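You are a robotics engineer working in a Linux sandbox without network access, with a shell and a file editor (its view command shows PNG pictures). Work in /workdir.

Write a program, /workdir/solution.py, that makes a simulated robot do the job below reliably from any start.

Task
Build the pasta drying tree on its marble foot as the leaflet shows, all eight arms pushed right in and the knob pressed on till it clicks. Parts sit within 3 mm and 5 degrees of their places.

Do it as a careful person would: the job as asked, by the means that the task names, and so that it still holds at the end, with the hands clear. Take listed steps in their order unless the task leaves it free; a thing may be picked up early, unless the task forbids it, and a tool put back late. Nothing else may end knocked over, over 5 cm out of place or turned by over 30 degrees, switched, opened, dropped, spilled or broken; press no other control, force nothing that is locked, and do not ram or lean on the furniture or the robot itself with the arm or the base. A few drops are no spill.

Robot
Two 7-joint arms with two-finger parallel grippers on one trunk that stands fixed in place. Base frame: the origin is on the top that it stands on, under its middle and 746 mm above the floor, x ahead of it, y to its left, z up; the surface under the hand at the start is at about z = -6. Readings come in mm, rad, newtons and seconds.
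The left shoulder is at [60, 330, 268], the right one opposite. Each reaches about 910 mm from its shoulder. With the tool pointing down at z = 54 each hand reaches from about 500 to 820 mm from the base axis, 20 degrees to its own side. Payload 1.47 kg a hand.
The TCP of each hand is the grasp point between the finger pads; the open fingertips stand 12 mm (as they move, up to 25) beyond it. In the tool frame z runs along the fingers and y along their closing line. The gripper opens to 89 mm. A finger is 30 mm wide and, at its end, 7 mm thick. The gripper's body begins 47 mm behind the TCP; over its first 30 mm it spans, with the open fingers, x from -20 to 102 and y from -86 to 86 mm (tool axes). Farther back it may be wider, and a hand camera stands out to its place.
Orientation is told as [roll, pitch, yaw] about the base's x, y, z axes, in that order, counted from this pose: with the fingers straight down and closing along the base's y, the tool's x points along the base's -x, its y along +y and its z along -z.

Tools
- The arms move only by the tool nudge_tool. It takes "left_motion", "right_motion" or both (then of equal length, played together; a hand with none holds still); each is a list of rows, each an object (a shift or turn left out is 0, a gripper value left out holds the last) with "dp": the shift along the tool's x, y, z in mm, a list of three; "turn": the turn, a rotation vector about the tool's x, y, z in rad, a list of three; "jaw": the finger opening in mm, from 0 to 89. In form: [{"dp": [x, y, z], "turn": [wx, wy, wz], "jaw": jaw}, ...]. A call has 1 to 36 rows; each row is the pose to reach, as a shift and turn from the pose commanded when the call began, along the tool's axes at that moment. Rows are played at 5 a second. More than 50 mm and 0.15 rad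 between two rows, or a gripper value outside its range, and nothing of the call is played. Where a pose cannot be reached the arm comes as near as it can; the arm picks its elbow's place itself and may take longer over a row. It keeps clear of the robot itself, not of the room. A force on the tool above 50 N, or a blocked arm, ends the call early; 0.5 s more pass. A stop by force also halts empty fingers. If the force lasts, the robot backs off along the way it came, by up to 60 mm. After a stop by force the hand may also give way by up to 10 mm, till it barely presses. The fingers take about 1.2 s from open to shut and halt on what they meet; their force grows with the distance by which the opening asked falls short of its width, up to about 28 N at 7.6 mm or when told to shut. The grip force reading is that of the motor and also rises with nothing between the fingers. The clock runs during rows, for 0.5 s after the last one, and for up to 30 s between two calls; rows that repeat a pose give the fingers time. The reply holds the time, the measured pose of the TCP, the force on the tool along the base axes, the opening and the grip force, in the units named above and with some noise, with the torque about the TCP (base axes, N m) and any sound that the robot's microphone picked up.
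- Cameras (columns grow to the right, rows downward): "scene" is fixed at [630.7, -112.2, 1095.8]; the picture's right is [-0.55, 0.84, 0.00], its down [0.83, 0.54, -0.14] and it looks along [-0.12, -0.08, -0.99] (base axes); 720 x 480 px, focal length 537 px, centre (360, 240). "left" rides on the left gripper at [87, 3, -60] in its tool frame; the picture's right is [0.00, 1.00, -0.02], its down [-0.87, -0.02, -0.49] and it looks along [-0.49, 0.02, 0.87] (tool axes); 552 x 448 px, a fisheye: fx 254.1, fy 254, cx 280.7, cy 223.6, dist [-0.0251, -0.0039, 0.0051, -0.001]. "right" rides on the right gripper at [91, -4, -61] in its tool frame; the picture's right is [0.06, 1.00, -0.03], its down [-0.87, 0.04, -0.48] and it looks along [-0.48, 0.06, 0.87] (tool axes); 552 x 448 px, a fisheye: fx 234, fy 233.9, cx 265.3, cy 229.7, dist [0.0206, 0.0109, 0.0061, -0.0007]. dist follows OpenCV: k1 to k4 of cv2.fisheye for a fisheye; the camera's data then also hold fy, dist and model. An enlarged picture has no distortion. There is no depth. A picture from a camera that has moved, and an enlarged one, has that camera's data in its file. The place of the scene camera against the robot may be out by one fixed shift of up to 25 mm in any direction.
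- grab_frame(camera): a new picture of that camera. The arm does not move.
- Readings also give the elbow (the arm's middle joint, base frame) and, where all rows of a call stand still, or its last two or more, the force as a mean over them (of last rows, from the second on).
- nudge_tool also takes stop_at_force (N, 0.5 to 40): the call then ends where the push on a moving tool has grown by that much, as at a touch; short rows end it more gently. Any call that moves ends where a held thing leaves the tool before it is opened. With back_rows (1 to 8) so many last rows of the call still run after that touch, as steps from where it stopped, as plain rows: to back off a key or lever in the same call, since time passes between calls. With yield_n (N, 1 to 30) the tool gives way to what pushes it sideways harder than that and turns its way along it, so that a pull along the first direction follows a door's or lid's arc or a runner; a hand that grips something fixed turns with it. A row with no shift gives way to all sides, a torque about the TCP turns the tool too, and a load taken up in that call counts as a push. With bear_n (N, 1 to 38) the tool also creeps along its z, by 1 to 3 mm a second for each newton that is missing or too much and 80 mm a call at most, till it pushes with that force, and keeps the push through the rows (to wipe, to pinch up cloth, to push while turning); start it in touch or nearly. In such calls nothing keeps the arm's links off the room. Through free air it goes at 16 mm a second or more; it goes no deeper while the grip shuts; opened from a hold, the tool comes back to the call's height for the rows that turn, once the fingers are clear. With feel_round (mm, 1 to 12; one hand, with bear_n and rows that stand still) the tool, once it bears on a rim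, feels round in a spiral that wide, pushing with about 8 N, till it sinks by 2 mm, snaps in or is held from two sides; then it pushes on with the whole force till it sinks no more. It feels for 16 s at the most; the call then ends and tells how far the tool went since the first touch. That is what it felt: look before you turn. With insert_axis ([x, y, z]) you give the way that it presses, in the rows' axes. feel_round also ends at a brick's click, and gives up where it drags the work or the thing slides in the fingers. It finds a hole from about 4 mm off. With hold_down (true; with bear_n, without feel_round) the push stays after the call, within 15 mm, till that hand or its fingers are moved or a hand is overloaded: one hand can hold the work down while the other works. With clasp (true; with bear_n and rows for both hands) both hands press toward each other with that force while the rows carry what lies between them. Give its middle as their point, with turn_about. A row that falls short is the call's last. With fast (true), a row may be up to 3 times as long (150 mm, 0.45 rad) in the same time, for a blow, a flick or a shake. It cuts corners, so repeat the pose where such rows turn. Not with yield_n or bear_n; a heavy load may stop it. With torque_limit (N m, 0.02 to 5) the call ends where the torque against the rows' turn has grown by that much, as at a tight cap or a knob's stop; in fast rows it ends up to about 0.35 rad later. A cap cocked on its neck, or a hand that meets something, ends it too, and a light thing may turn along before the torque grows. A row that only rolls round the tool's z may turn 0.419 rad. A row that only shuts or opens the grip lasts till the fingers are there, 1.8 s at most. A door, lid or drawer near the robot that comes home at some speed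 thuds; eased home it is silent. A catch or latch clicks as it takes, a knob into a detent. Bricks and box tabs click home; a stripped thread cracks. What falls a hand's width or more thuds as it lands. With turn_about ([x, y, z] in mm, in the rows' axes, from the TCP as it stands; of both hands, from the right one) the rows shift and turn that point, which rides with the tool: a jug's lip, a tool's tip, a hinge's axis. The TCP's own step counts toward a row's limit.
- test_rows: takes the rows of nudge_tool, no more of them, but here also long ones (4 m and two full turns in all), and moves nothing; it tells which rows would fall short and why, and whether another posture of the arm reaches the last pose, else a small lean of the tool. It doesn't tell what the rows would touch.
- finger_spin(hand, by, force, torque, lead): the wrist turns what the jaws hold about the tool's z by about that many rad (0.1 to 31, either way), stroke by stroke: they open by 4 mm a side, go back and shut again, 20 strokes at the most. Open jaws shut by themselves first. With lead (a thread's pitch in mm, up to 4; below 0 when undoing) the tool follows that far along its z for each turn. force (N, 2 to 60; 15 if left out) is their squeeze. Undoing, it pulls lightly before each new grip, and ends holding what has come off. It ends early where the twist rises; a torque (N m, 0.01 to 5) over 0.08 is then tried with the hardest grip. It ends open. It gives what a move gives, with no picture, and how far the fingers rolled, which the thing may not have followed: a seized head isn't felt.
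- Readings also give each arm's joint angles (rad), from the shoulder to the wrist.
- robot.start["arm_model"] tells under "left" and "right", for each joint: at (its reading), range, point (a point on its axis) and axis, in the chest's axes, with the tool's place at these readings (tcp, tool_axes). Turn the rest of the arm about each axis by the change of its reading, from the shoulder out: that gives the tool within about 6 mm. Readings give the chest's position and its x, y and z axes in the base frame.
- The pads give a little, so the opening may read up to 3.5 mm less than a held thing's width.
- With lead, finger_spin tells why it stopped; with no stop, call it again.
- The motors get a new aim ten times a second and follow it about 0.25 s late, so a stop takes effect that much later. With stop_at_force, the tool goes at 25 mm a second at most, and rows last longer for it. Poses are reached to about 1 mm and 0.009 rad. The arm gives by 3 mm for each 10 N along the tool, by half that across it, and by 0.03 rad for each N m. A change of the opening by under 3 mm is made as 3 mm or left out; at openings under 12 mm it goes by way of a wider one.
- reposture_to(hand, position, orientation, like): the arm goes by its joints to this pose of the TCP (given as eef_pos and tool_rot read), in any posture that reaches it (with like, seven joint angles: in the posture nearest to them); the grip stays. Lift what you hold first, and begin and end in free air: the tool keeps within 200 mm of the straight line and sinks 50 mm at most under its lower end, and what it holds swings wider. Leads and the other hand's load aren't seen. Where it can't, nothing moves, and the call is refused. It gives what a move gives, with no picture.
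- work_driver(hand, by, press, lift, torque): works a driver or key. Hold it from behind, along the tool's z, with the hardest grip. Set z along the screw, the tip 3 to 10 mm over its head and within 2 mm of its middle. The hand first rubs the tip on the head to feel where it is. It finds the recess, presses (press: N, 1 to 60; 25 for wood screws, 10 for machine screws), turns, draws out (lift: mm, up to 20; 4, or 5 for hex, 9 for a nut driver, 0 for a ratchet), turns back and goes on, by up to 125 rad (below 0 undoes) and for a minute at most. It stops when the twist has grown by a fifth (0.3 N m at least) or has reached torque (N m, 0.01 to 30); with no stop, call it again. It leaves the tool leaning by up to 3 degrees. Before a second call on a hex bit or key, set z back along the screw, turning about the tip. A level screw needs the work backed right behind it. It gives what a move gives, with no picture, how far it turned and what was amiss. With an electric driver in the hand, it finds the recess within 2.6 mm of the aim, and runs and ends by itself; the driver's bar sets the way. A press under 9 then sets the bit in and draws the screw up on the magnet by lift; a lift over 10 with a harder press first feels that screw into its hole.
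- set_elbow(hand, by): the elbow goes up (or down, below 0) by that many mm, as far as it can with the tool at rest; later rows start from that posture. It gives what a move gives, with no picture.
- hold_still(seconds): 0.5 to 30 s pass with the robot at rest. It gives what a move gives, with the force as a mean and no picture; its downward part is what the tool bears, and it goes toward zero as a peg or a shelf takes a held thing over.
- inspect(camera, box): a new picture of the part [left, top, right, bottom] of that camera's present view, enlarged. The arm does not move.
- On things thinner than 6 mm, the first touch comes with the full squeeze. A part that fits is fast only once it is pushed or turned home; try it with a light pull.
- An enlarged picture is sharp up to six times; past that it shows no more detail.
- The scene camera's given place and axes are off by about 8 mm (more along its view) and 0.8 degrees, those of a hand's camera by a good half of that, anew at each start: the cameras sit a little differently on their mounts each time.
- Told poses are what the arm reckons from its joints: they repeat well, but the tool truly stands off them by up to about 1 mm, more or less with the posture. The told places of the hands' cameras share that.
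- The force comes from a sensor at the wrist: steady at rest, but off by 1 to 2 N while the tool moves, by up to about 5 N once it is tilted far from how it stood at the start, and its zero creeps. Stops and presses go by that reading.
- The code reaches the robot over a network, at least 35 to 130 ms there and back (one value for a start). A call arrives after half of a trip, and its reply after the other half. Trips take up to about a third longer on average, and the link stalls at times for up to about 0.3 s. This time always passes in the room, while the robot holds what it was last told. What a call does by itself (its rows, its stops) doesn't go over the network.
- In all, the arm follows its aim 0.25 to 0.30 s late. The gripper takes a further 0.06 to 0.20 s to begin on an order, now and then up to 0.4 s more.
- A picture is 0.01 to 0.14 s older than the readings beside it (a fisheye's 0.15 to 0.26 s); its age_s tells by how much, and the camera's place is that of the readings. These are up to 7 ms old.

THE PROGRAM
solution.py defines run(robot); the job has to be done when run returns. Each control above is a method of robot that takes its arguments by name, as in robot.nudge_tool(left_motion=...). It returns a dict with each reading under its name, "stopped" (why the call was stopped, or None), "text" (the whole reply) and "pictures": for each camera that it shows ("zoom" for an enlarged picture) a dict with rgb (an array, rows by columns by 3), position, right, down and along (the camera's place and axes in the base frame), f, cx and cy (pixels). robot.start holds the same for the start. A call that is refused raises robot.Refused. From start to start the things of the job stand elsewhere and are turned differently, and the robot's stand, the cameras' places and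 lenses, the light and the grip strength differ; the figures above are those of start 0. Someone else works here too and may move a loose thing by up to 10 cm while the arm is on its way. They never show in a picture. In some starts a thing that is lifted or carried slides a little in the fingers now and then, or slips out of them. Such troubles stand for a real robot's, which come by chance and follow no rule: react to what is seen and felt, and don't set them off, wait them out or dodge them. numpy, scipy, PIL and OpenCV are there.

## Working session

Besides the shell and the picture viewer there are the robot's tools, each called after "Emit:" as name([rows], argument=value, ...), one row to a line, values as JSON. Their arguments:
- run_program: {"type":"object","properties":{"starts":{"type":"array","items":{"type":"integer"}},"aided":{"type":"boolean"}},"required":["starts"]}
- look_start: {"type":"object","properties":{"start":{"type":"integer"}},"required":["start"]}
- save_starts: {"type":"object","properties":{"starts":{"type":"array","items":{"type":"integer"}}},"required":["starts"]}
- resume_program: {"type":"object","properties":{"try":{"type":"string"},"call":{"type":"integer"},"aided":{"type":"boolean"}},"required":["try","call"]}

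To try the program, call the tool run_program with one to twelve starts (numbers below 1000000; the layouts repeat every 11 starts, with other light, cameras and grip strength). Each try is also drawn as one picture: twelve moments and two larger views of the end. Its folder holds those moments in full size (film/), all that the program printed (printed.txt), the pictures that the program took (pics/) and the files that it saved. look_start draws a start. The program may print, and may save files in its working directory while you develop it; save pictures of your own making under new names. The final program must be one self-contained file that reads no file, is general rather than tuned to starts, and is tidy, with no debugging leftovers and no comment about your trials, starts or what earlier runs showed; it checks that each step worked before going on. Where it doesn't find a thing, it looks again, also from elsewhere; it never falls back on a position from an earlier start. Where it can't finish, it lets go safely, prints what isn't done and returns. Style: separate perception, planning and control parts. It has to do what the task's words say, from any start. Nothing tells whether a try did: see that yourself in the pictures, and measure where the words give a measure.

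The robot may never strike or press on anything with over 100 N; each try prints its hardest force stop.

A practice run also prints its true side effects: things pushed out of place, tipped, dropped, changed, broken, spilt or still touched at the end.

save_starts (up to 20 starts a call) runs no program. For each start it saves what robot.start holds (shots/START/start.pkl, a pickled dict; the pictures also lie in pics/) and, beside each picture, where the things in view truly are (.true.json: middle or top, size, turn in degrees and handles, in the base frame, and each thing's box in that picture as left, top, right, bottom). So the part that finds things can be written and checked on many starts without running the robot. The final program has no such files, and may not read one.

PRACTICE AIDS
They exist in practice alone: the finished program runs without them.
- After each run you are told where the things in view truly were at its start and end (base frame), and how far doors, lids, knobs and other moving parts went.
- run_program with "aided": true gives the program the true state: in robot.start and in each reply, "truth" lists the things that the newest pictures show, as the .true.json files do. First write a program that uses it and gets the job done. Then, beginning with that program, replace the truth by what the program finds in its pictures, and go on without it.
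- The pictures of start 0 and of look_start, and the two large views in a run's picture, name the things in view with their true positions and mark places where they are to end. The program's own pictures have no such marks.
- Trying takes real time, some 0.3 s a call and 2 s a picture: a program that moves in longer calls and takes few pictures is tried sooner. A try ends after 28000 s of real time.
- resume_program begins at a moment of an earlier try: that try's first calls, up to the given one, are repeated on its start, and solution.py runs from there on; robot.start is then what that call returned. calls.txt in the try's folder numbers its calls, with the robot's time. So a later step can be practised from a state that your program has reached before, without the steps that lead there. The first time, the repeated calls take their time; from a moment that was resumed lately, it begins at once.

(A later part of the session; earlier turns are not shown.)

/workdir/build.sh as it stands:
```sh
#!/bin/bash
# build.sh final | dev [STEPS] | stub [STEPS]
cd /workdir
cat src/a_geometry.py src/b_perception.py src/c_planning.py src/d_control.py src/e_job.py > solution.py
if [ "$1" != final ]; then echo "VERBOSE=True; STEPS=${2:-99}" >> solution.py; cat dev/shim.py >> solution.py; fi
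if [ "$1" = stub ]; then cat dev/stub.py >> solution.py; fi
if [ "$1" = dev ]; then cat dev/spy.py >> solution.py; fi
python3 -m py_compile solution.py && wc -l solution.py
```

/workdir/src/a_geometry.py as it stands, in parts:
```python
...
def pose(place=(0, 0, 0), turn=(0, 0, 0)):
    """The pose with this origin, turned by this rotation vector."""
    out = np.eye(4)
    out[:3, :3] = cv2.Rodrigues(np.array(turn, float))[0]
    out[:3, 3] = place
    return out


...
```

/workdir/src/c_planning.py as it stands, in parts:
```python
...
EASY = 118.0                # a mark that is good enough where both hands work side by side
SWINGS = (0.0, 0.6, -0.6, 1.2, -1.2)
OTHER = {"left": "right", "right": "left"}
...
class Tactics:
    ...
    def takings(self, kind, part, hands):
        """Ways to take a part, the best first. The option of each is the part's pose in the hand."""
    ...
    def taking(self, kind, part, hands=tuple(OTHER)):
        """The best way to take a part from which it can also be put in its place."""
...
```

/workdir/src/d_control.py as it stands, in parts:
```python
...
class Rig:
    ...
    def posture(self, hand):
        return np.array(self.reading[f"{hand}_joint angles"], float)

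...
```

```bash
cd /workdir && sed -n 420,560p src/c_planning.py
```

```text
        return ranked(choices)

    def mounting(self, hand, kind, held):
        """The way to bring the post, head or knob down onto its place: over it, home, and what may follow."""
        world, s = self.world, self.world.scale
        grip = inverse(held)
        options = []
        if kind == "post":
            for k in range(4):
                home = world.foot @ pose(UP * (POST_LENGTH / 2 - TENON_LENGTH) * s, UP * k * np.pi / 2) @ grip
                moved = world.stand @ inverse(world.foot) @ home
                options.append(([shifted(home, UP * 60), home, moved, backed(moved, 70)], 0, None))
        elif kind == "head":
            top = world.foot @ pose(UP * (POST_LENGTH - 2 * TENON_LENGTH) * s)
            for k, other in itertools.product(range(8), (np.pi / 4, -np.pi / 4)):
                home = top @ pose(turn=UP * k * np.pi / 4) @ grip
                options.append(([shifted(home, UP * 60), home, turned(home, origin(top), other)], 0, other))
        else:
            for k in range(12):
                home = pose(world.on_axis(world.head, NECK_TOP), UP * k * np.pi / 6) @ grip
                options.append(([shifted(home, UP * 50), home], 0, None))
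        return best(self.planner.rate(hand, options, OPENING[kind], without="tree"))

    def taking(self, kind, part, hands=tuple(OTHER)):
        """The best way to take a part from which it can also be put in its place."""
        choices = self.takings(kind, part, hands)[:12]
        for least in (112, 0):
            for choice in choices:
                if kind == "dowel":
                    sequel = best(self.fitting(choice.hand, hole, choice.option)[0] for hole in self.open_holes())
                else:
                    sequel = self.mounting(choice.hand, kind, choice.option)
                if sequel.mark > least:
                    return choice
        return Choice(-np.inf)

    def knob_is_handy(self, knob):
        """Whether the knob is still well within reach with arms all round the tree."""
        now = self.taking("knob", knob).mark
        with self.world.supposing(filled=np.arange(0, 8, 0.25)):
            return self.taking("knob", knob).mark >= min(now - 8, 115)

    def putting(self, hand, kind, held):
        """The way to lay a part on a free spot among the others. The option is its pose there."""
        world, s = self.world, self.world.scale
        outline = np.array(world.outline)
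        faces = ConvexHull(outline).equations
        spots = np.array(list(itertools.product(*map(np.arange, outline.min(0), outline.max(0), (25, 25)))))
        size = {"post": 95, "head": 45, "dowel": 85, "knob": 20}[kind]
        room = -(spots @ faces[:, :2].T + faces[:, 2]).max(1) + 25
        rods = [(*origin(world.foot), *origin(world.foot), FOOT_RADIUS * s + 10), (0, 0, 0, 0, 0, 0, 110)]
        rods += [(*arm.base, *arm.base, 130) for arm in self.planner.arms.values()]
        rods += [(*world.on_axis(part, -80), *world.on_axis(part, 80), 45) for part in world.seen_dowels]
        rods += [(*origin(part), *origin(part), 60) for other in ("head", "knob") for part in world.loose[other]]
        points = np.column_stack([spots, np.full(len(spots), world.table)])
        room = np.minimum(room, rod_gaps(points[:, None], np.zeros(1), np.array(rods))) - size
        away = np.linalg.norm(spots - origin(world.foot)[:2], axis=1)
        carry = np.linalg.norm(spots - self.planner.arms[hand].base[:2], axis=1)
        costs = -np.minimum(room, 15) - np.minimum(away, 290) / 4 + np.abs(carry - 420) / 30 + 90
        options = []
        for n in np.argsort(costs)[:12]:
            for azimuth in np.arange(8) * np.pi / 4:
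                part = (pose(points[n], UP * azimuth) if kind in ("head", "knob") else
                        pose_along(points[n] + UP * s * (DOWEL_RADIUS if kind == "dowel" else POST_WIDTH / 2),
                                   heading(azimuth)))
                grip = part @ inverse(held)
                options.append(([backed(shifted(grip, UP * 25), 45), grip], min(costs[n], 90), part))
        with world.supposing(filled=np.arange(0, 8, 0.25) if kind == "knob" else world.filled):
            return best(self.planner.rate(hand, options, OPENING[kind]))

    def neck_grip(self, azimuth):
        return tool_pose(self.world.on_axis(self.world.head, DISC_TOP) + UP * (FINGERTIP + 2), azimuth)

    def push_pose(self, dowel):
        """The tool pose in which the side of the shut fingers touches this dowel's outer end."""
        end = self.world.on_axis(dowel, DOWEL_LENGTH / 2)
        return backed(tool_pose(end + 15 * axis(dowel), bearing(axis(dowel)), -np.arcsin(axis(dowel)[2])), 3)

    def fitting(self, hand, hole, held):
        """Ways for one hand to fit a dowel into a hole and for the other to hold the head by its neck."""
        seat = self.world.seat(hole)
        carried = [seat @ pose(UP * out) @ inverse(held) for out in (70, 10)]
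        pushing = [self.push_pose(seat @ pose(UP * out)) for out in (22, 0)]
        grips = [self.neck_grip(bearing(axis(seat)) + side * 85 * DEG) for side in (1, -1)]
        holds = [([shifted(grip, UP * 55), grip], 0, None) for grip in grips]
        pairs = []
        for swing in SWINGS[:3]:
            fit = self.planner.rate(hand, [(carried + pushing, 0, hole)], 21, without="tree", swings=[swing])[0]
            if fit.mark > max([0] + [pair[0].mark for pair in pairs]):
                rods = np.vstack([self.planner.arm_rods(hand, posture, 12) for posture in fit.postures[[0, 1, 3]]])
                hold = best(self.planner.rate(OTHER[hand], holds, 36, rods, without="tree"))
                fit.mark = min(fit.mark, hold.mark)
                pairs.append((fit, hold))
        return max(pairs, key=lambda pair: pair[0].mark, default=(Choice(-np.inf), None))

    def turning(self, angle):
        """The way to turn the whole tree on the table by one of its arms, held at the root."""
        world = self.world
        options = []
        for hole, side in itertools.product(world.filled, (1, -1)):
            dowel = world.seat(hole)
            grip = backed(tool_pose(world.on_axis(dowel, -22), bearing(side * axis(dowel))), 8)
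            path = [turned(grip, origin(world.head), share * angle) for share in np.linspace(0, 1, 4)]
            options.append(([shifted(grip, UP * 50), *path, shifted(path[-1], UP * 50)], 0, hole))
        return best([choice for hand in OTHER if options
                     for choice in self.planner.rate(hand, options, 36, without="tree")])

    def open_holes(self):
        """The holes whose turn it is: first those along the post's faces, then those between."""
        empty = [hole for hole in range(8) if hole not in self.world.filled]
        return [hole for hole in empty if hole % 2 == 0] or empty

    def next_arm(self):
        """How far to turn the tree first, and which dowel to take then with which hand."""
        world, head = self.world, self.world.head
        dowels = sorted(world.loose["dowel"], key=lambda dowel: np.linalg.norm((origin(dowel) - origin(head))[:2]))
        top, plan, fits = 0, None, {}
        for steps in sorted(range(-9, 10), key=abs):
            angle = steps * 15 * DEG
            ceiling = EASY + 100 + AMPLE - (12 + abs(steps) if steps else 0)
            if ceiling < top + 3 or (steps and self.turning(angle).mark < 0):
                continue
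            with world.supposing(head=turned(head, origin(head), angle)):
                for rank, dowel in enumerate(dowels):
                    takings = self.takings("dowel", dowel, OTHER)[:8] if ceiling - 4 * rank > top + 3 else []
                    for taking, hole in itertools.product(takings, self.open_holes()):
                        hand = taking.hand
                        mark = ceiling - 4 * rank + taking.mark - 100 - AMPLE
                        key = (hand, (3 * hole + steps) % 24, *np.round(turn_of(taking.option), 1))
                        if mark > top and key not in fits:
                            fits[key] = min(0, self.fitting(hand, hole, taking.option)[0].mark - EASY)
                        if mark > top and mark + fits[key] > top:
                            top, plan = mark + fits[key], (angle, hand, dowel)
        if plan is None:
            raise Setback("no dowel can be brought to a hole")
        return plan
```

```bash
cd /workdir && cat src/e_job.py
```

```text
# ======================================================================================
# The job
# ======================================================================================

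WIDTH = {"post": POST_WIDTH, "head": 2 * NECK_RADIUS, "dowel": 2 * DOWEL_RADIUS, "knob": 2 * KNOB_RADIUS}
SURVEY_SPOTS = [(260, 170), (400, -190), (180, -60), (570, -200), (90, 130), (270, 330), (420, 20), (260, -260)]
PECKS = [np.zeros(3)] + [r * heading(a * np.pi / 2) for r in (2.0, 3.8) for a in (0, 2, 1, 3)]  # tries round a hole
SEATING_FORCE = 41.0        # more than a dowel's press fit takes


@dataclass
class Load:
    hand: str
    kind: str
    held: np.ndarray        # the part's pose in the tool's frame


class Job:
    def __init__(self, robot):
        self.rig, self.world = Rig(robot), World()
        self.sight = Sight(self.world, robot.start["pictures"], self.rig.aim)
        self.arms = {hand: ArmModel(robot.start, hand, self.sight.mounts[hand]) for hand in OTHER}
        self.planner = Planner(self.world, self.arms)
        self.tactics = Tactics(self.world, self.planner)
        self.load = None

    # ---- getting about

    def carried(self, hand):
        load = self.load
        return load_balls(load.kind, load.held, self.world.scale) if load and load.hand == hand else ()

    def go(self, hand, posture):
        rig, other = self.rig, OTHER[hand]
        if np.abs(rig.posture(hand) - posture).max() > 0.02:
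            rods = self.planner.arm_rods(other, rig.posture(other), rig.opening(other), self.carried(other))
            route = self.planner.path(hand, rig.posture(hand), posture, rods, rig.opening(hand), self.carried(hand))
            rig.travel(hand, self.arms[hand], route)

    def park(self, hand):
        self.go(hand, self.planner.rest[hand])

    def begin(self, choice, what, jaw=None, alone=True):
        """Brings a hand to the first pose of a choice, with the other hand out of the way."""
        if choice.mark < 0:
            raise Setback(f"no hand can {what}")
        if alone:
            self.park(OTHER[choice.hand])
        self.go(choice.hand, choice.postures[0])
        self.rig.reach(choice.hand, choice.poses[0], jaw=jaw)
        return choice.hand

    def get_ready(self):
        rig = self.rig
        for hand in OTHER:
            rise = max(0, HEADROOM + 50 - rig.pose(hand)[2, 3])
            rig.move(hand, shifted(rig.aim[hand], UP * rise))
        near = {hand: np.linalg.norm(origin(rig.pose(hand)) - self.arms[OTHER[hand]].base) for hand in OTHER}
        for hand in sorted(OTHER, key=near.get):
            self.park(hand)

    # ---- looking

    def look(self, hand, points=None):
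        """A picture from a hand's camera, enlarged so as to just show the points."""
        tool = self.rig.pose(hand)
        box = None if points is None else self.sight.box(hand, tool, points)
        return self.sight.view(hand, tool, self.rig.picture(hand, box))

    def survey(self, wanted, first=None):
        """Looks over the table from one place after another till it has seen so many of each kind."""
        world = self.world
        hands = [hand for hand in OTHER if not self.carried(hand)]
        spots = ([] if first is None else [first[:2]]) + SURVEY_SPOTS
        seen = {kind: [] for kind in wanted}
        for spot in spots:
            choice = best(choice for hand in hands
                          for choice in self.tactics.vantages(hand, np.r_[spot, world.table], 440, (-30, -15)))
            if choice.mark < 0:
                continue
            view = self.look(self.begin(choice, "look", jaw=89))
            hidden = np.vstack([self.planner.obstacles("head")]
                               + [self.planner.arm_rods(hand, self.rig.posture(hand), 89) for hand in OTHER])
            self.sight.scan(view, hidden, seen)
            if all(sum(mark > SURE for mark, _ in seen[kind]) >= count for kind, count in wanted.items()):
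                break
        for kind, count in wanted.items():
            parts = [part for _, part in seen[kind][:count]]
            if not parts:
                raise Setback(f"no {kind} is to be seen")
            if kind == "foot":
                world.foot = parts[0]
            else:
                world.loose[kind] = parts
            world.seen_dowels += [part.copy() for part in parts if kind == "dowel"]
            world.outline += [corner[:2] for part in parts for corner in self.sight.bounds(kind, part, -5)]

    def find_parts(self):
        self.survey({"foot": 1, "post": 1, "head": 1, "knob": 1, "dowel": 8})

    def measure_foot(self):
        """Finds the foot, the table's height, the kit's size and how the cameras sit on the hands."""
        if self.world.foot is None:
            self.survey({"foot": 1})
        views = {hand: [] for hand in OTHER}
        for hand in OTHER:
            for choice in self.tactics.calibration_tour(hand):
                self.begin(choice, "look at the foot")
                views[hand].append(self.look(hand, self.sight.bounds("foot", self.world.foot, 18)))
        offsets = self.sight.calibrate(views)
        if offsets is None:
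            self.world.foot = None
            raise Setback("the looks at the foot don't agree")
        for hand, offset in offsets.items():
            self.rig.offset[hand] = self.rig.offset[hand] + offset
            self.rig.aim[hand] = shifted(self.rig.aim[hand], offset)

    def locate(self, hand, kind, part):
        """A loose part's pose, from where the hand is and from a step aside."""
        rig = self.rig
        here, bounds = rig.aim[hand], self.sight.bounds(kind, part, 18)
        views = []
        aside = self.tactics.step_aside(hand, rig.posture(hand), rig.opening(hand))
        if aside is not None:
            rig.reach(hand, here @ aside)
            views.append(self.look(hand, bounds))
            rig.reach(hand, here)
        views.append(self.look(hand, bounds))
        found = self.sight.fit(kind, part, views, "lying")
        if found is not None and kind == "dowel":
            self.world.rails = self.sight.rails(found, views[-1])
        return found

    # ---- taking and putting

    def take(self, kind, part, hands=tuple(OTHER)):
        """Looks at a loose part from close by, grips it and lifts it."""
        rig, world = self.rig, self.world
        choice = self.tactics.taking(kind, part, hands)
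        for _ in range(3):
            hand = self.begin(choice, f"take the {kind}", jaw=56)
            found = self.locate(hand, kind, part)
            if found is None:
                self.lose(kind, origin(part))
                raise Setback(f"the {kind} is not where it was")
            part[:] = found
            choice = self.tactics.taking(kind, part, hands, near=(hand, rig.pose(hand)))
            if choice.hand == hand and np.abs(choice.postures[0] - rig.posture(hand)).max() < 0.3:
                break
        else:
            raise Setback(f"no grip on the {kind} holds up to a close look")
        clear, over, grasp = choice.poses
        rig.reach(hand, over, jaw=OPENING[kind])
        idle = rig.force(hand)
        rig.move(hand, grasp, step=3, guard=6, free=False)
        self.ease(hand, idle)
        if rig.pose(hand)[2, 3] - grasp[2, 3] > 4.5:
            raise Setback(f"the fingers met something above the {kind}")
        width = rig.grip(hand, 0)
        if not -4 < width - WIDTH[kind] * world.scale < 2.5:
            raise Setback(f"the fingers shut to {width} mm, which is not the {kind}")
        held = inverse(rig.pose(hand)) @ grasp @ choice.option
        held = pose(origin(held) * [1, 0, 1], np.cross(axis(held), axis(held) * [1, 0, 1])) @ pose(turn=turn_of(held))
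        self.load = Load(hand, kind, held)
        world.loose[kind] = [other for other in world.loose[kind] if other is not part]
        world.rails = np.empty((0, 3))
        rig.reach(hand, shifted(rig.aim[hand], UP * 12), over, clear, step=15)
        self.check_load()

    def ease(self, hand, idle):
        """Lifts a hand that bears on something till it just doesn't."""
        for _ in range(3):
            push = (self.rig.force(hand) - idle)[2]
            if push < 1.2:
                return
            self.rig.move(hand, shifted(self.rig.aim[hand], UP * (0.7 + push / 3)), free=False)

    def lose(self, kind, near):
        self.world.loose[kind] = []
        self.last_seen = near

    def need(self, kind, count=1):
        if not self.world.loose[kind]:
            self.survey({kind: count}, getattr(self, "last_seen", None))

    def check_load(self):
        load = self.load
        if self.rig.opening(load.hand) < WIDTH[load.kind] * self.world.scale - 5:
            self.load = None
            self.lose(load.kind, origin(self.rig.pose(load.hand)))
            raise Setback(f"the {load.kind} slipped out of the fingers")

    def check_hold(self):
        """Sees with the carrying hand's camera how its load lies in the fingers."""
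        self.check_load()
        load, tool = self.load, self.rig.pose(self.load.hand)
        view = self.look(load.hand, self.sight.bounds(load.kind, tool @ load.held, 10, held=True))
        held = self.sight.fit(load.kind, load.held, [view.within(tool)], "held")
        if held is not None:
            load.held = held

    def aim_load(self, goal, at, step=15):
        """Brings the load to a pose, truest at this height on its axis."""
        rig, load = self.rig, self.load
        rig.reach(load.hand, goal @ inverse(load.held), step=step)
        error = self.world.on_axis(goal, at) - self.world.on_axis(rig.pose(load.hand) @ load.held, at)
        if np.linalg.norm(error) > 0.45:
            rig.reach(load.hand, shifted(rig.aim[load.hand], error))

    def lower(self, home, at, depth, force):
        """Lowers the load into or onto its place till it bears; tells how far short of home it is."""
        rig, load = self.rig, self.load
        self.aim_load(shifted(home, UP * (depth + 5)), at)
        rig.move(load.hand, shifted(rig.aim[load.hand], -UP * (depth + 5 + force / 3)), step=2, guard=force, free=False)
        self.check_load()
        return self.world.on_axis(rig.pose(load.hand) @ load.held, at)[2] - self.world.on_axis(home, at)[2]

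    def let_go(self, hand, jaw, *retreat):
        self.rig.grip(hand, jaw)
        if self.carried(hand):
            self.load = None
        self.rig.reach(hand, *retreat)

    def bring(self, kind):
        """Takes the post, head or knob, unless it is in hand, and carries it over its place."""
        if not self.load:
            self.need(kind)
            self.take(kind, self.world.loose[kind][0])
        choice = self.tactics.mounting(self.load.hand, kind, self.load.held)
        home = choice.poses[1] @ self.load.held if choice.mark > 0 else None
        self.begin(choice, f"mount the {kind}")
        return choice, home

    def recover(self):
        """After a setback: empty hands open, and the hands draw back."""
        rig = self.rig
        if self.load:
            try:
                self.check_load()
            except Setback as trouble:
                print(trouble)
        for hand in OTHER:
            if not self.carried(hand) and rig.opening(hand) < 45:
                rig.grip(hand, max(21, rig.opening(hand) + 10 * (rig.reading[f"{hand}_grasp_force"] > 8)))
            if rig.pose(hand)[2, 3] < HEADROOM:
                rig.move(hand, backed(shifted(rig.aim[hand], UP * 25), 35), step=10)

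    # ---- the steps

    def set_post(self):
        rig, world = self.rig, self.world
        if world.foot is None:
            self.measure_foot()
        world.stand = self.tactics.stand()
        choice, home = self.bring("post")
        hand = choice.hand
        foot = self.sight.fit("socket", world.foot, [self.look(hand, self.sight.bounds("socket", world.foot, 14))], "level")
        if foot is None:
            world.foot = None
            raise Setback("the foot is not where it was")
        home, world.foot = foot @ inverse(world.foot) @ home, foot
        for offset in PECKS:
            self.check_hold()
            if self.lower(shifted(home, offset), -POST_LENGTH / 2, TENON_LENGTH * world.scale, 14) < 4:
                break
            rig.reach(hand, shifted(rig.aim[hand], UP * 25), step=10)
        else:
            raise Setback("the post won't go into the foot")
        self.shift_foot(hand, home)
        self.let_go(hand, OPENING["post"], backed(rig.aim[hand], 70))
        world.post_stands = True

    def shift_foot(self, hand, post):
        """Slides the foot by the post to where the tree has room."""
        rig, world = self.rig, self.world
        grip = post @ inverse(self.load.held)
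        shift, angle = origin(world.stand) - origin(world.foot), turn_of(inverse(world.foot) @ world.stand)[2]
        if np.linalg.norm(shift) > 6 or abs(angle) > 8 * DEG:
            play = unit(shift + 1e-6) * min(7, np.linalg.norm(shift) / 2)
            beyond = angle + 3.5 * DEG * np.sign(angle) * (abs(angle) > 8 * DEG)
            way = [shifted(turned(grip, origin(post), share * beyond), share * (shift + play))
                   for share in (0, 0.5, 1)]
            rig.reach(hand, *way, step=6, free=False)
            grip, world.foot = shifted(turned(grip, origin(post), angle), shift), world.stand
        rig.reach(hand, grip, step=6, free=False)

    def set_head(self):
        rig, world = self.rig, self.world
        choice, home = self.bring("head")
        hand = choice.hand
        post = world.foot @ pose(UP * (POST_LENGTH / 2 - TENON_LENGTH) * world.scale)
        rig.reach(hand, choice.poses[0] @ pose(-X * 50))
        found = self.sight.fit("post", post, [self.look(hand, self.sight.bounds("post", post, 20))], "standing")
        if found is None:
            raise Setback("the post is not where it was")
        home, world.foot = found @ inverse(post) @ home, found @ inverse(post) @ world.foot
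        for offset, twist in itertools.product(PECKS, (0, choice.option)):
            self.check_hold()
            goal = shifted(turned(home, origin(home), twist), offset)
            if self.lower(goal, 0, TENON_LENGTH * world.scale, 6) < 6:
                break
            rig.reach(hand, shifted(rig.aim[hand], UP * 12), step=10)
        else:
            raise Setback("the head won't go onto the post")
        rig.reach(hand, goal @ inverse(self.load.held), free=False)
        self.let_go(hand, OPENING["head"], shifted(rig.aim[hand], UP * 55))
        world.head = world.foot @ pose(UP * (POST_LENGTH - 2 * TENON_LENGTH) * world.scale)
        self.see_head(hand)

    def see_head(self, hand):
        world = self.world
        head = self.sight.fit("head", world.head, [self.look(hand, self.sight.bounds("head", world.head, 22))], "standing")
        if head is None:
            raise Setback("the head is not where it was")
        world.head = head

    def free_knob(self):
        """Moves the knob aside if the tree's arms would keep the hands from it."""
        rig, world = self.rig, self.world
        if not self.load:
            self.need("knob")
            if self.tactics.knob_is_handy(world.loose["knob"][0]):
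                return
            self.take("knob", world.loose["knob"][0])
        self.put_down()

    def put_down(self):
        """Puts the load on a free spot of the table from which it is easily taken."""
        rig, load = self.rig, self.load
        choice = self.tactics.putting(load.hand, load.kind, load.held)
        hand = self.begin(choice, f"put the {load.kind} down")
        self.check_hold()
        self.aim_load(shifted(choice.option, UP * 10), 0)
        idle = rig.force(hand)
        rig.move(hand, shifted(rig.aim[hand], -UP * 13), step=2, guard=3, free=False)
        self.ease(hand, idle)
        self.let_go(hand, OPENING[load.kind], shifted(rig.aim[hand], UP * 15), choice.poses[0])
        self.world.loose[load.kind].append(choice.option)

    def turn_tree(self, angle):
        rig, world = self.rig, self.world
        choice = self.tactics.turning(angle)
        hand = self.begin(choice, "turn the tree", jaw=36)
        rig.reach(hand, choice.poses[1], step=5, guard=4)
        if not 5 < rig.grip(hand, 0) < 14:
            raise Setback("the fingers missed the arm by which to turn the tree")
        start = rig.pose(hand)
        way = [turned(rig.aim[hand], origin(world.head), share * angle) for share in np.linspace(0, 1, 9)[1:]]
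        rig.move(hand, *way, step=6, free=False)
        motion = rig.pose(hand) @ inverse(start)
        world.head = motion @ world.head
        self.let_go(hand, 30, shifted(rig.aim[hand], UP * 50))

    def fit_arm(self):
        rig, world = self.rig, self.world
        if not self.load:
            self.need("dowel", 8 - len(world.filled))
            angle, hand, dowel = self.tactics.next_arm()
            if angle:
                self.turn_tree(angle)
            self.take("dowel", dowel, [hand])
        hand = self.load.hand
        fit, hold = max((self.tactics.fitting(hand, hole, self.load.held) for hole in self.tactics.open_holes()),
                        key=lambda pair: pair[0].mark)
        self.begin(fit, "bring the dowel to a hole")
        self.check_load()
        holder = self.hold_head(hold)
        self.enter_dowel(hand, holder, fit.option)
        self.press_dowel(hand, holder, fit.option)
        if len(world.filled) == 8:
            self.centre_play(holder)
        self.let_go(holder, OPENING["head"], shifted(rig.aim[holder], UP * 55))

    def hold_head(self, hold):
        rig = self.rig
        holder = self.begin(hold, "hold the head", jaw=OPENING["head"], alone=False)
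        self.see_head(holder)
        grip = self.tactics.neck_grip(bearing(axis(hold.poses[0], 0)))
        rig.reach(holder, shifted(grip, UP * 28))
        idle = rig.force(holder)
        rig.move(holder, grip, step=3, guard=4, free=False)
        self.ease(holder, idle)
        if abs(rig.grip(holder, 0) - WIDTH["head"] * self.world.scale) > 4:
            raise Setback("the fingers missed the head's neck")
        return holder

    def enter_dowel(self, hand, holder, hole):
        """Starts the carried dowel in its hole, guided by the camera of the hand that holds the head."""
        rig, world, load = self.rig, self.world, self.load
        depth = HOLE_DEPTH * world.scale
        self.see_head(holder)
        seat = world.seat(hole)
        views = []
        for gap in (45, 14):
            rig.reach(hand, seat @ pose(UP * (depth + gap)) @ inverse(load.held))
            tool = rig.pose(hand)
            views.append(self.look(holder, self.sight.bounds("dowel", tool @ load.held, 14, held=True)).within(tool))
        held = self.sight.fit("dowel", load.held, views, "held")
        if held is None:
            raise Setback("the dowel is not to be seen in the fingers")
        load.held = held
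        for offset in PECKS:
            self.aim_load(seat @ pose(offset + UP * (depth + 4)), -DOWEL_LENGTH / 2)
            before, idle = rig.aim[hand], rig.force(hand)
            rig.reach(hand, shifted(before, -9 * axis(seat)), step=2, free=False)
            self.check_load()
            if (rig.force(hand) - idle) @ axis(seat) < 5:
                rig.reach(hand, shifted(before, -17 * axis(seat)), step=3, free=False)
                return
            rig.reach(hand, before, step=5)
        rig.reach(hand, shifted(before, 40 * axis(seat)))
        raise Setback("the dowel won't go into its hole")

    def press_dowel(self, hand, holder, hole):
        """Lets go of the started dowel and pushes it home by its end, against the hand on the neck."""
        rig, world = self.rig, self.world
        seat = world.seat(hole)
        out = axis(seat)
        behind = self.tactics.push_pose(seat @ pose(UP * (HOLE_DEPTH * world.scale + 2)))
        rig.reach(hand, shifted(rig.aim[hand], 4 * out), free=False)
        self.let_go(hand, 26, shifted(rig.aim[hand], 45 * out), behind)
        rig.grip(hand, 0)
        idle, anchor, rest = rig.force(hand), origin(rig.pose(holder)), rig.aim[holder]
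        force, advance = 0, 16
        for _ in range(14):
            give = (anchor - origin(rig.pose(holder))) @ out
            if not rig.move_both({hand: (give - advance) * out, holder: give * out}, count=int(advance / 3) + 1):
                break
            force = (rig.force(hand) - idle) @ out
            if force > SEATING_FORCE:
                break
            advance = np.clip((SEATING_FORCE + 4 - force) / 3, 1, 8)
        rig.move_both({hand: origin(behind) - origin(rig.aim[hand]) + 10 * out,
                       holder: origin(rest) - origin(rig.aim[holder])}, count=5)
        world.filled.add(hole)
        rig.reach(hand, shifted(rig.aim[hand], UP * 50))

    def centre_play(self, holder):
        """Turns the head to the middle of the play that the post has in it and in the foot."""

    def set_knob(self):
        rig, world = self.rig, self.world
        choice, home = self.bring("knob")
        hand = choice.hand
        self.see_head(hand)
        home = shifted(home, world.on_axis(world.head, NECK_TOP) - origin(home))
        for offset in PECKS:
            self.check_hold()
            short = self.lower(shifted(home, offset), 0, (PEG_TOP - NECK_TOP) * world.scale, 22)
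            if rig.heard("snap", "click") or short < 7:
                break
            rig.reach(hand, shifted(rig.aim[hand], UP * 20), step=10)
        else:
            raise Setback("the knob won't go onto its peg")
        top = tool_pose(world.on_axis(world.head, NECK_TOP + KNOB_HEIGHT) + UP * FINGERTIP, bearing(axis(rig.aim[hand], 0)))
        self.let_go(hand, OPENING["knob"], shifted(rig.aim[hand], UP * 40), shifted(top, UP * 14))
        rig.grip(hand, 0)
        rig.move(hand, shifted(top, -UP * 16), step=1.5, guard=36, free=False)
        rig.reach(hand, shifted(top, UP * 50), step=10)

    def clear_hands(self):
        for hand in OTHER:
            self.park(hand)

    def attempt(self, step, tries=5):
        for left in reversed(range(tries)):
            try:
                return step()
            except Setback as trouble:
                print(f"{step.__name__}: {trouble}")
                if not left:
                    raise
                self.recover()

    def steps(self):
        return ([self.get_ready, self.find_parts, self.measure_foot, self.set_post, self.set_head, self.free_knob]
                + [self.fit_arm] * 8 + [self.set_knob, self.clear_hands])


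def run(robot):
    job = Job(robot)
    for step in job.steps():
        job.attempt(step)
```

```bash
cd /workdir; ls runs
```

```text
002_start1
003_start9
004_start9
005_start2
006_start2
007_start2
008_start2
009_start2
010_start2
011_start2
012_start2
013_start2
014_start2
015_start2
016_start2
017_start2
018_start2
019_start8
020_start2
021_start6
```

```bash
cd /workdir && python3 - <<'E'
import re
p='src/c_planning.py'; s=open(p).read()
s=s.replace('''    def taking(self, kind, part, hands=tuple(OTHER)):
        """The best way to take a part from which it can also be put in its place."""
        choices = self.takings(kind, part, hands)[:12]
        for least in (112, 0):
            for choice in choices:
''','''    def taking(self, kind, part, hands=tuple(OTHER), like=None):
        """The best way to take a part from which it can also be put in its place. One that is like an
        earlier choice has the edge."""
        def mark(choice):
            alike = like and like.hand == choice.hand and np.abs(like.postures[0] - choice.postures[0]).max() < ALIKE
            return choice.mark + 12 * bool(alike)

        choices = sorted(self.takings(kind, part, hands), key=mark, reverse=True)[:12]
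        for least in (112, 0):
            for choice in choices:
''')
s=s.replace('''SWINGS = (0.0,''','''ALIKE = 0.35                # postures that differ by less need no planned way between them
SWINGS = (0.0,''')
open(p,'w').write(s)
p='src/e_job.py'; s=open(p).read()
s=s.replace('''near=(hand, rig.pose(hand)))
            if choice.hand == hand and np.abs(choice.postures[0] - rig.posture(hand)).max() < 0.3:''','''like=choice)
            if choice.hand == hand and np.abs(choice.postures[0] - rig.posture(hand)).max() < ALIKE + 0.1:''')
open(p,'w').write(s)
E
sed -i "s/print('\\\\n'\*40+/print(('_'*60+'\\\\n')*0+'\\\\n'*1500+/" dev/shim.py; tail -2 dev/shim.py; ./build.sh stub 8
```

```text
    _pk.dump(D.log,open('log.pkl','wb'))
    print(('_'*60+'\n')*0+'\n'*1500+'## end call',D.n,'t',job.rig.reading['time'],'real',int(_tm.time()-D.t0),'filled',len(job.world.filled))
1423 solution.py
```

Emit:
run_program(starts=[6], aided=true)

```text
start 6: the program ran to its end; ended at 320 s after 214 calls; force stops 0; side effects: none; picture: runs/022_start6/film.png
truly, at the start (base frame, mm): marble foot middle [417.0, -119.0, 5.0], turned 138.0 degrees; square post middle [525.0, 19.0, 5.0], turned 55.0 degrees; round head middle [462.0, -355.0, 31.0], turned 33.0 degrees; dowel arm middle [683.0, -231.0, 9.0], turned -118.0 degrees; dowel arm middle [646.0, -211.0, 9.0], turned -118.0 degrees; dowel arm middle [608.0, -191.0, 9.0], turned -118.0 degrees; dowel arm middle [571.0, -171.0, 9.0], turned -118.0 degrees; dowel arm middle [274.0, 6.0, 9.0], turned -167.0 degrees; dowel arm middle [265.0, 47.0, 9.0], turned -167.0 degrees; dowel arm middle [255.0, 88.0, 9.0], turned -167.0 degrees; dowel arm middle [245.0, 130.0, 9.0], turned -167.0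 degrees; green knob middle [172.0, -132.0, 6.0], turned 43.0 degrees; dowel rest middle [627.0, -201.0, 0.0], turned 152.0 degrees; dowel rest middle [260.0, 68.0, 0.0], turned 103.0 degrees; leaflet middle [298.0, -510.0, 115.0], turned 138.0 degrees
truly, at the end (base frame, mm): marble foot middle [417.0, -119.0, 5.0], turned 138.0 degrees; square post middle [417.0, -119.0, 89.0], turned -132.0 degrees; round head middle [417.0, -119.0, 199.0], turned 47.0 degrees; dowel arm middle [684.0, -231.0, 9.0], turned -118.0 degrees; dowel arm middle [646.0, -211.0, 9.0], turned -118.0 degrees; dowel arm middle [609.0, -191.0, 9.0], turned -118.0 degrees; dowel arm middle [485.0, -42.0, 206.0], turned -131.0 degrees; dowel arm middle [344.0, -53.0, 206.0], turned -42.0 degrees; dowel arm middle [264.0, 47.0, 9.0], turned -167.0 degrees; dowel arm middle [255.0, 89.0, 9.0], turned -167.0 degrees; dowel arm middle [245.0, 130.0, 9.0], turned -167.0 degrees; green knob middle [163.0, -89.0, 6.0], turned -2.0 degrees; dowel rest middle [259.0, 68.0, 0.0], turned 103.0 degrees; dowel rest middle [627.0, -201.0, 0.0], turned 152.0 degrees
 -0.41, 0.1] o 30.0  
   . 209 press_dowel nud l 311.6 [276.9  10.1 215.9] F [-29.1  27.4   4.2] M [-0.06, 0.0, 0.01] o 0.0  
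   . 209 press_dowel nud r 311.6 [ 416.6 -122.   240.8] F [ 25.2 -23.4  -4.4] M [-0.27, -0.42, 0.14] o 30.0  
   . 210 press_dowel nud l 312.8 [276.2  10.6 215.6] F [-30.   28.5   4.1] M [-0.06, -0.02, -0.01] o 0.0  
   . 210 press_dowel nud r 312.8 [ 415.9 -121.5  241. ] F [ 26.6 -24.7  -4.5] M [-0.3, -0.49, 0.17] o 30.0  
   . 211 press_dowel nud l 314.8 [251.6  36.3 229.7] F [-0.  -0.   0.4] M [0.02, 0.0, -0.02] o 0.0  
   . 211 press_dowel nud r 314.8 [ 416.8 -119.6  240. ] F [ 0.  -0.3 -1.1] M [-0.01, 0.03, 0.0] o 30.0  
   . 212 press_dowel nud l 316.1 [250.5  36.4 279.8] F [-0.1  0.2  0.7] M [0.01, 0.0, -0.02] o 0.0  
   . 213 let_go nud r 317.9 [ 416.8 -119.5  240.1] F [ 0.  -0.3 -0.4] M [0.08, -0.02, 0.0] o 50.0  
   . 214 let_go nud r 319.5 [ 416.9 -119.6  295.5] F [-0.  -0.5 -0.1] M [0.05, 0.04, 0.0] o 50.0  




























































































































































































































































































































































































































































































































































































































































































































































































































































































































































































































































































































































































































































































































































































































































































































































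## end call 214 t 319.5 real 414 filled 2
```

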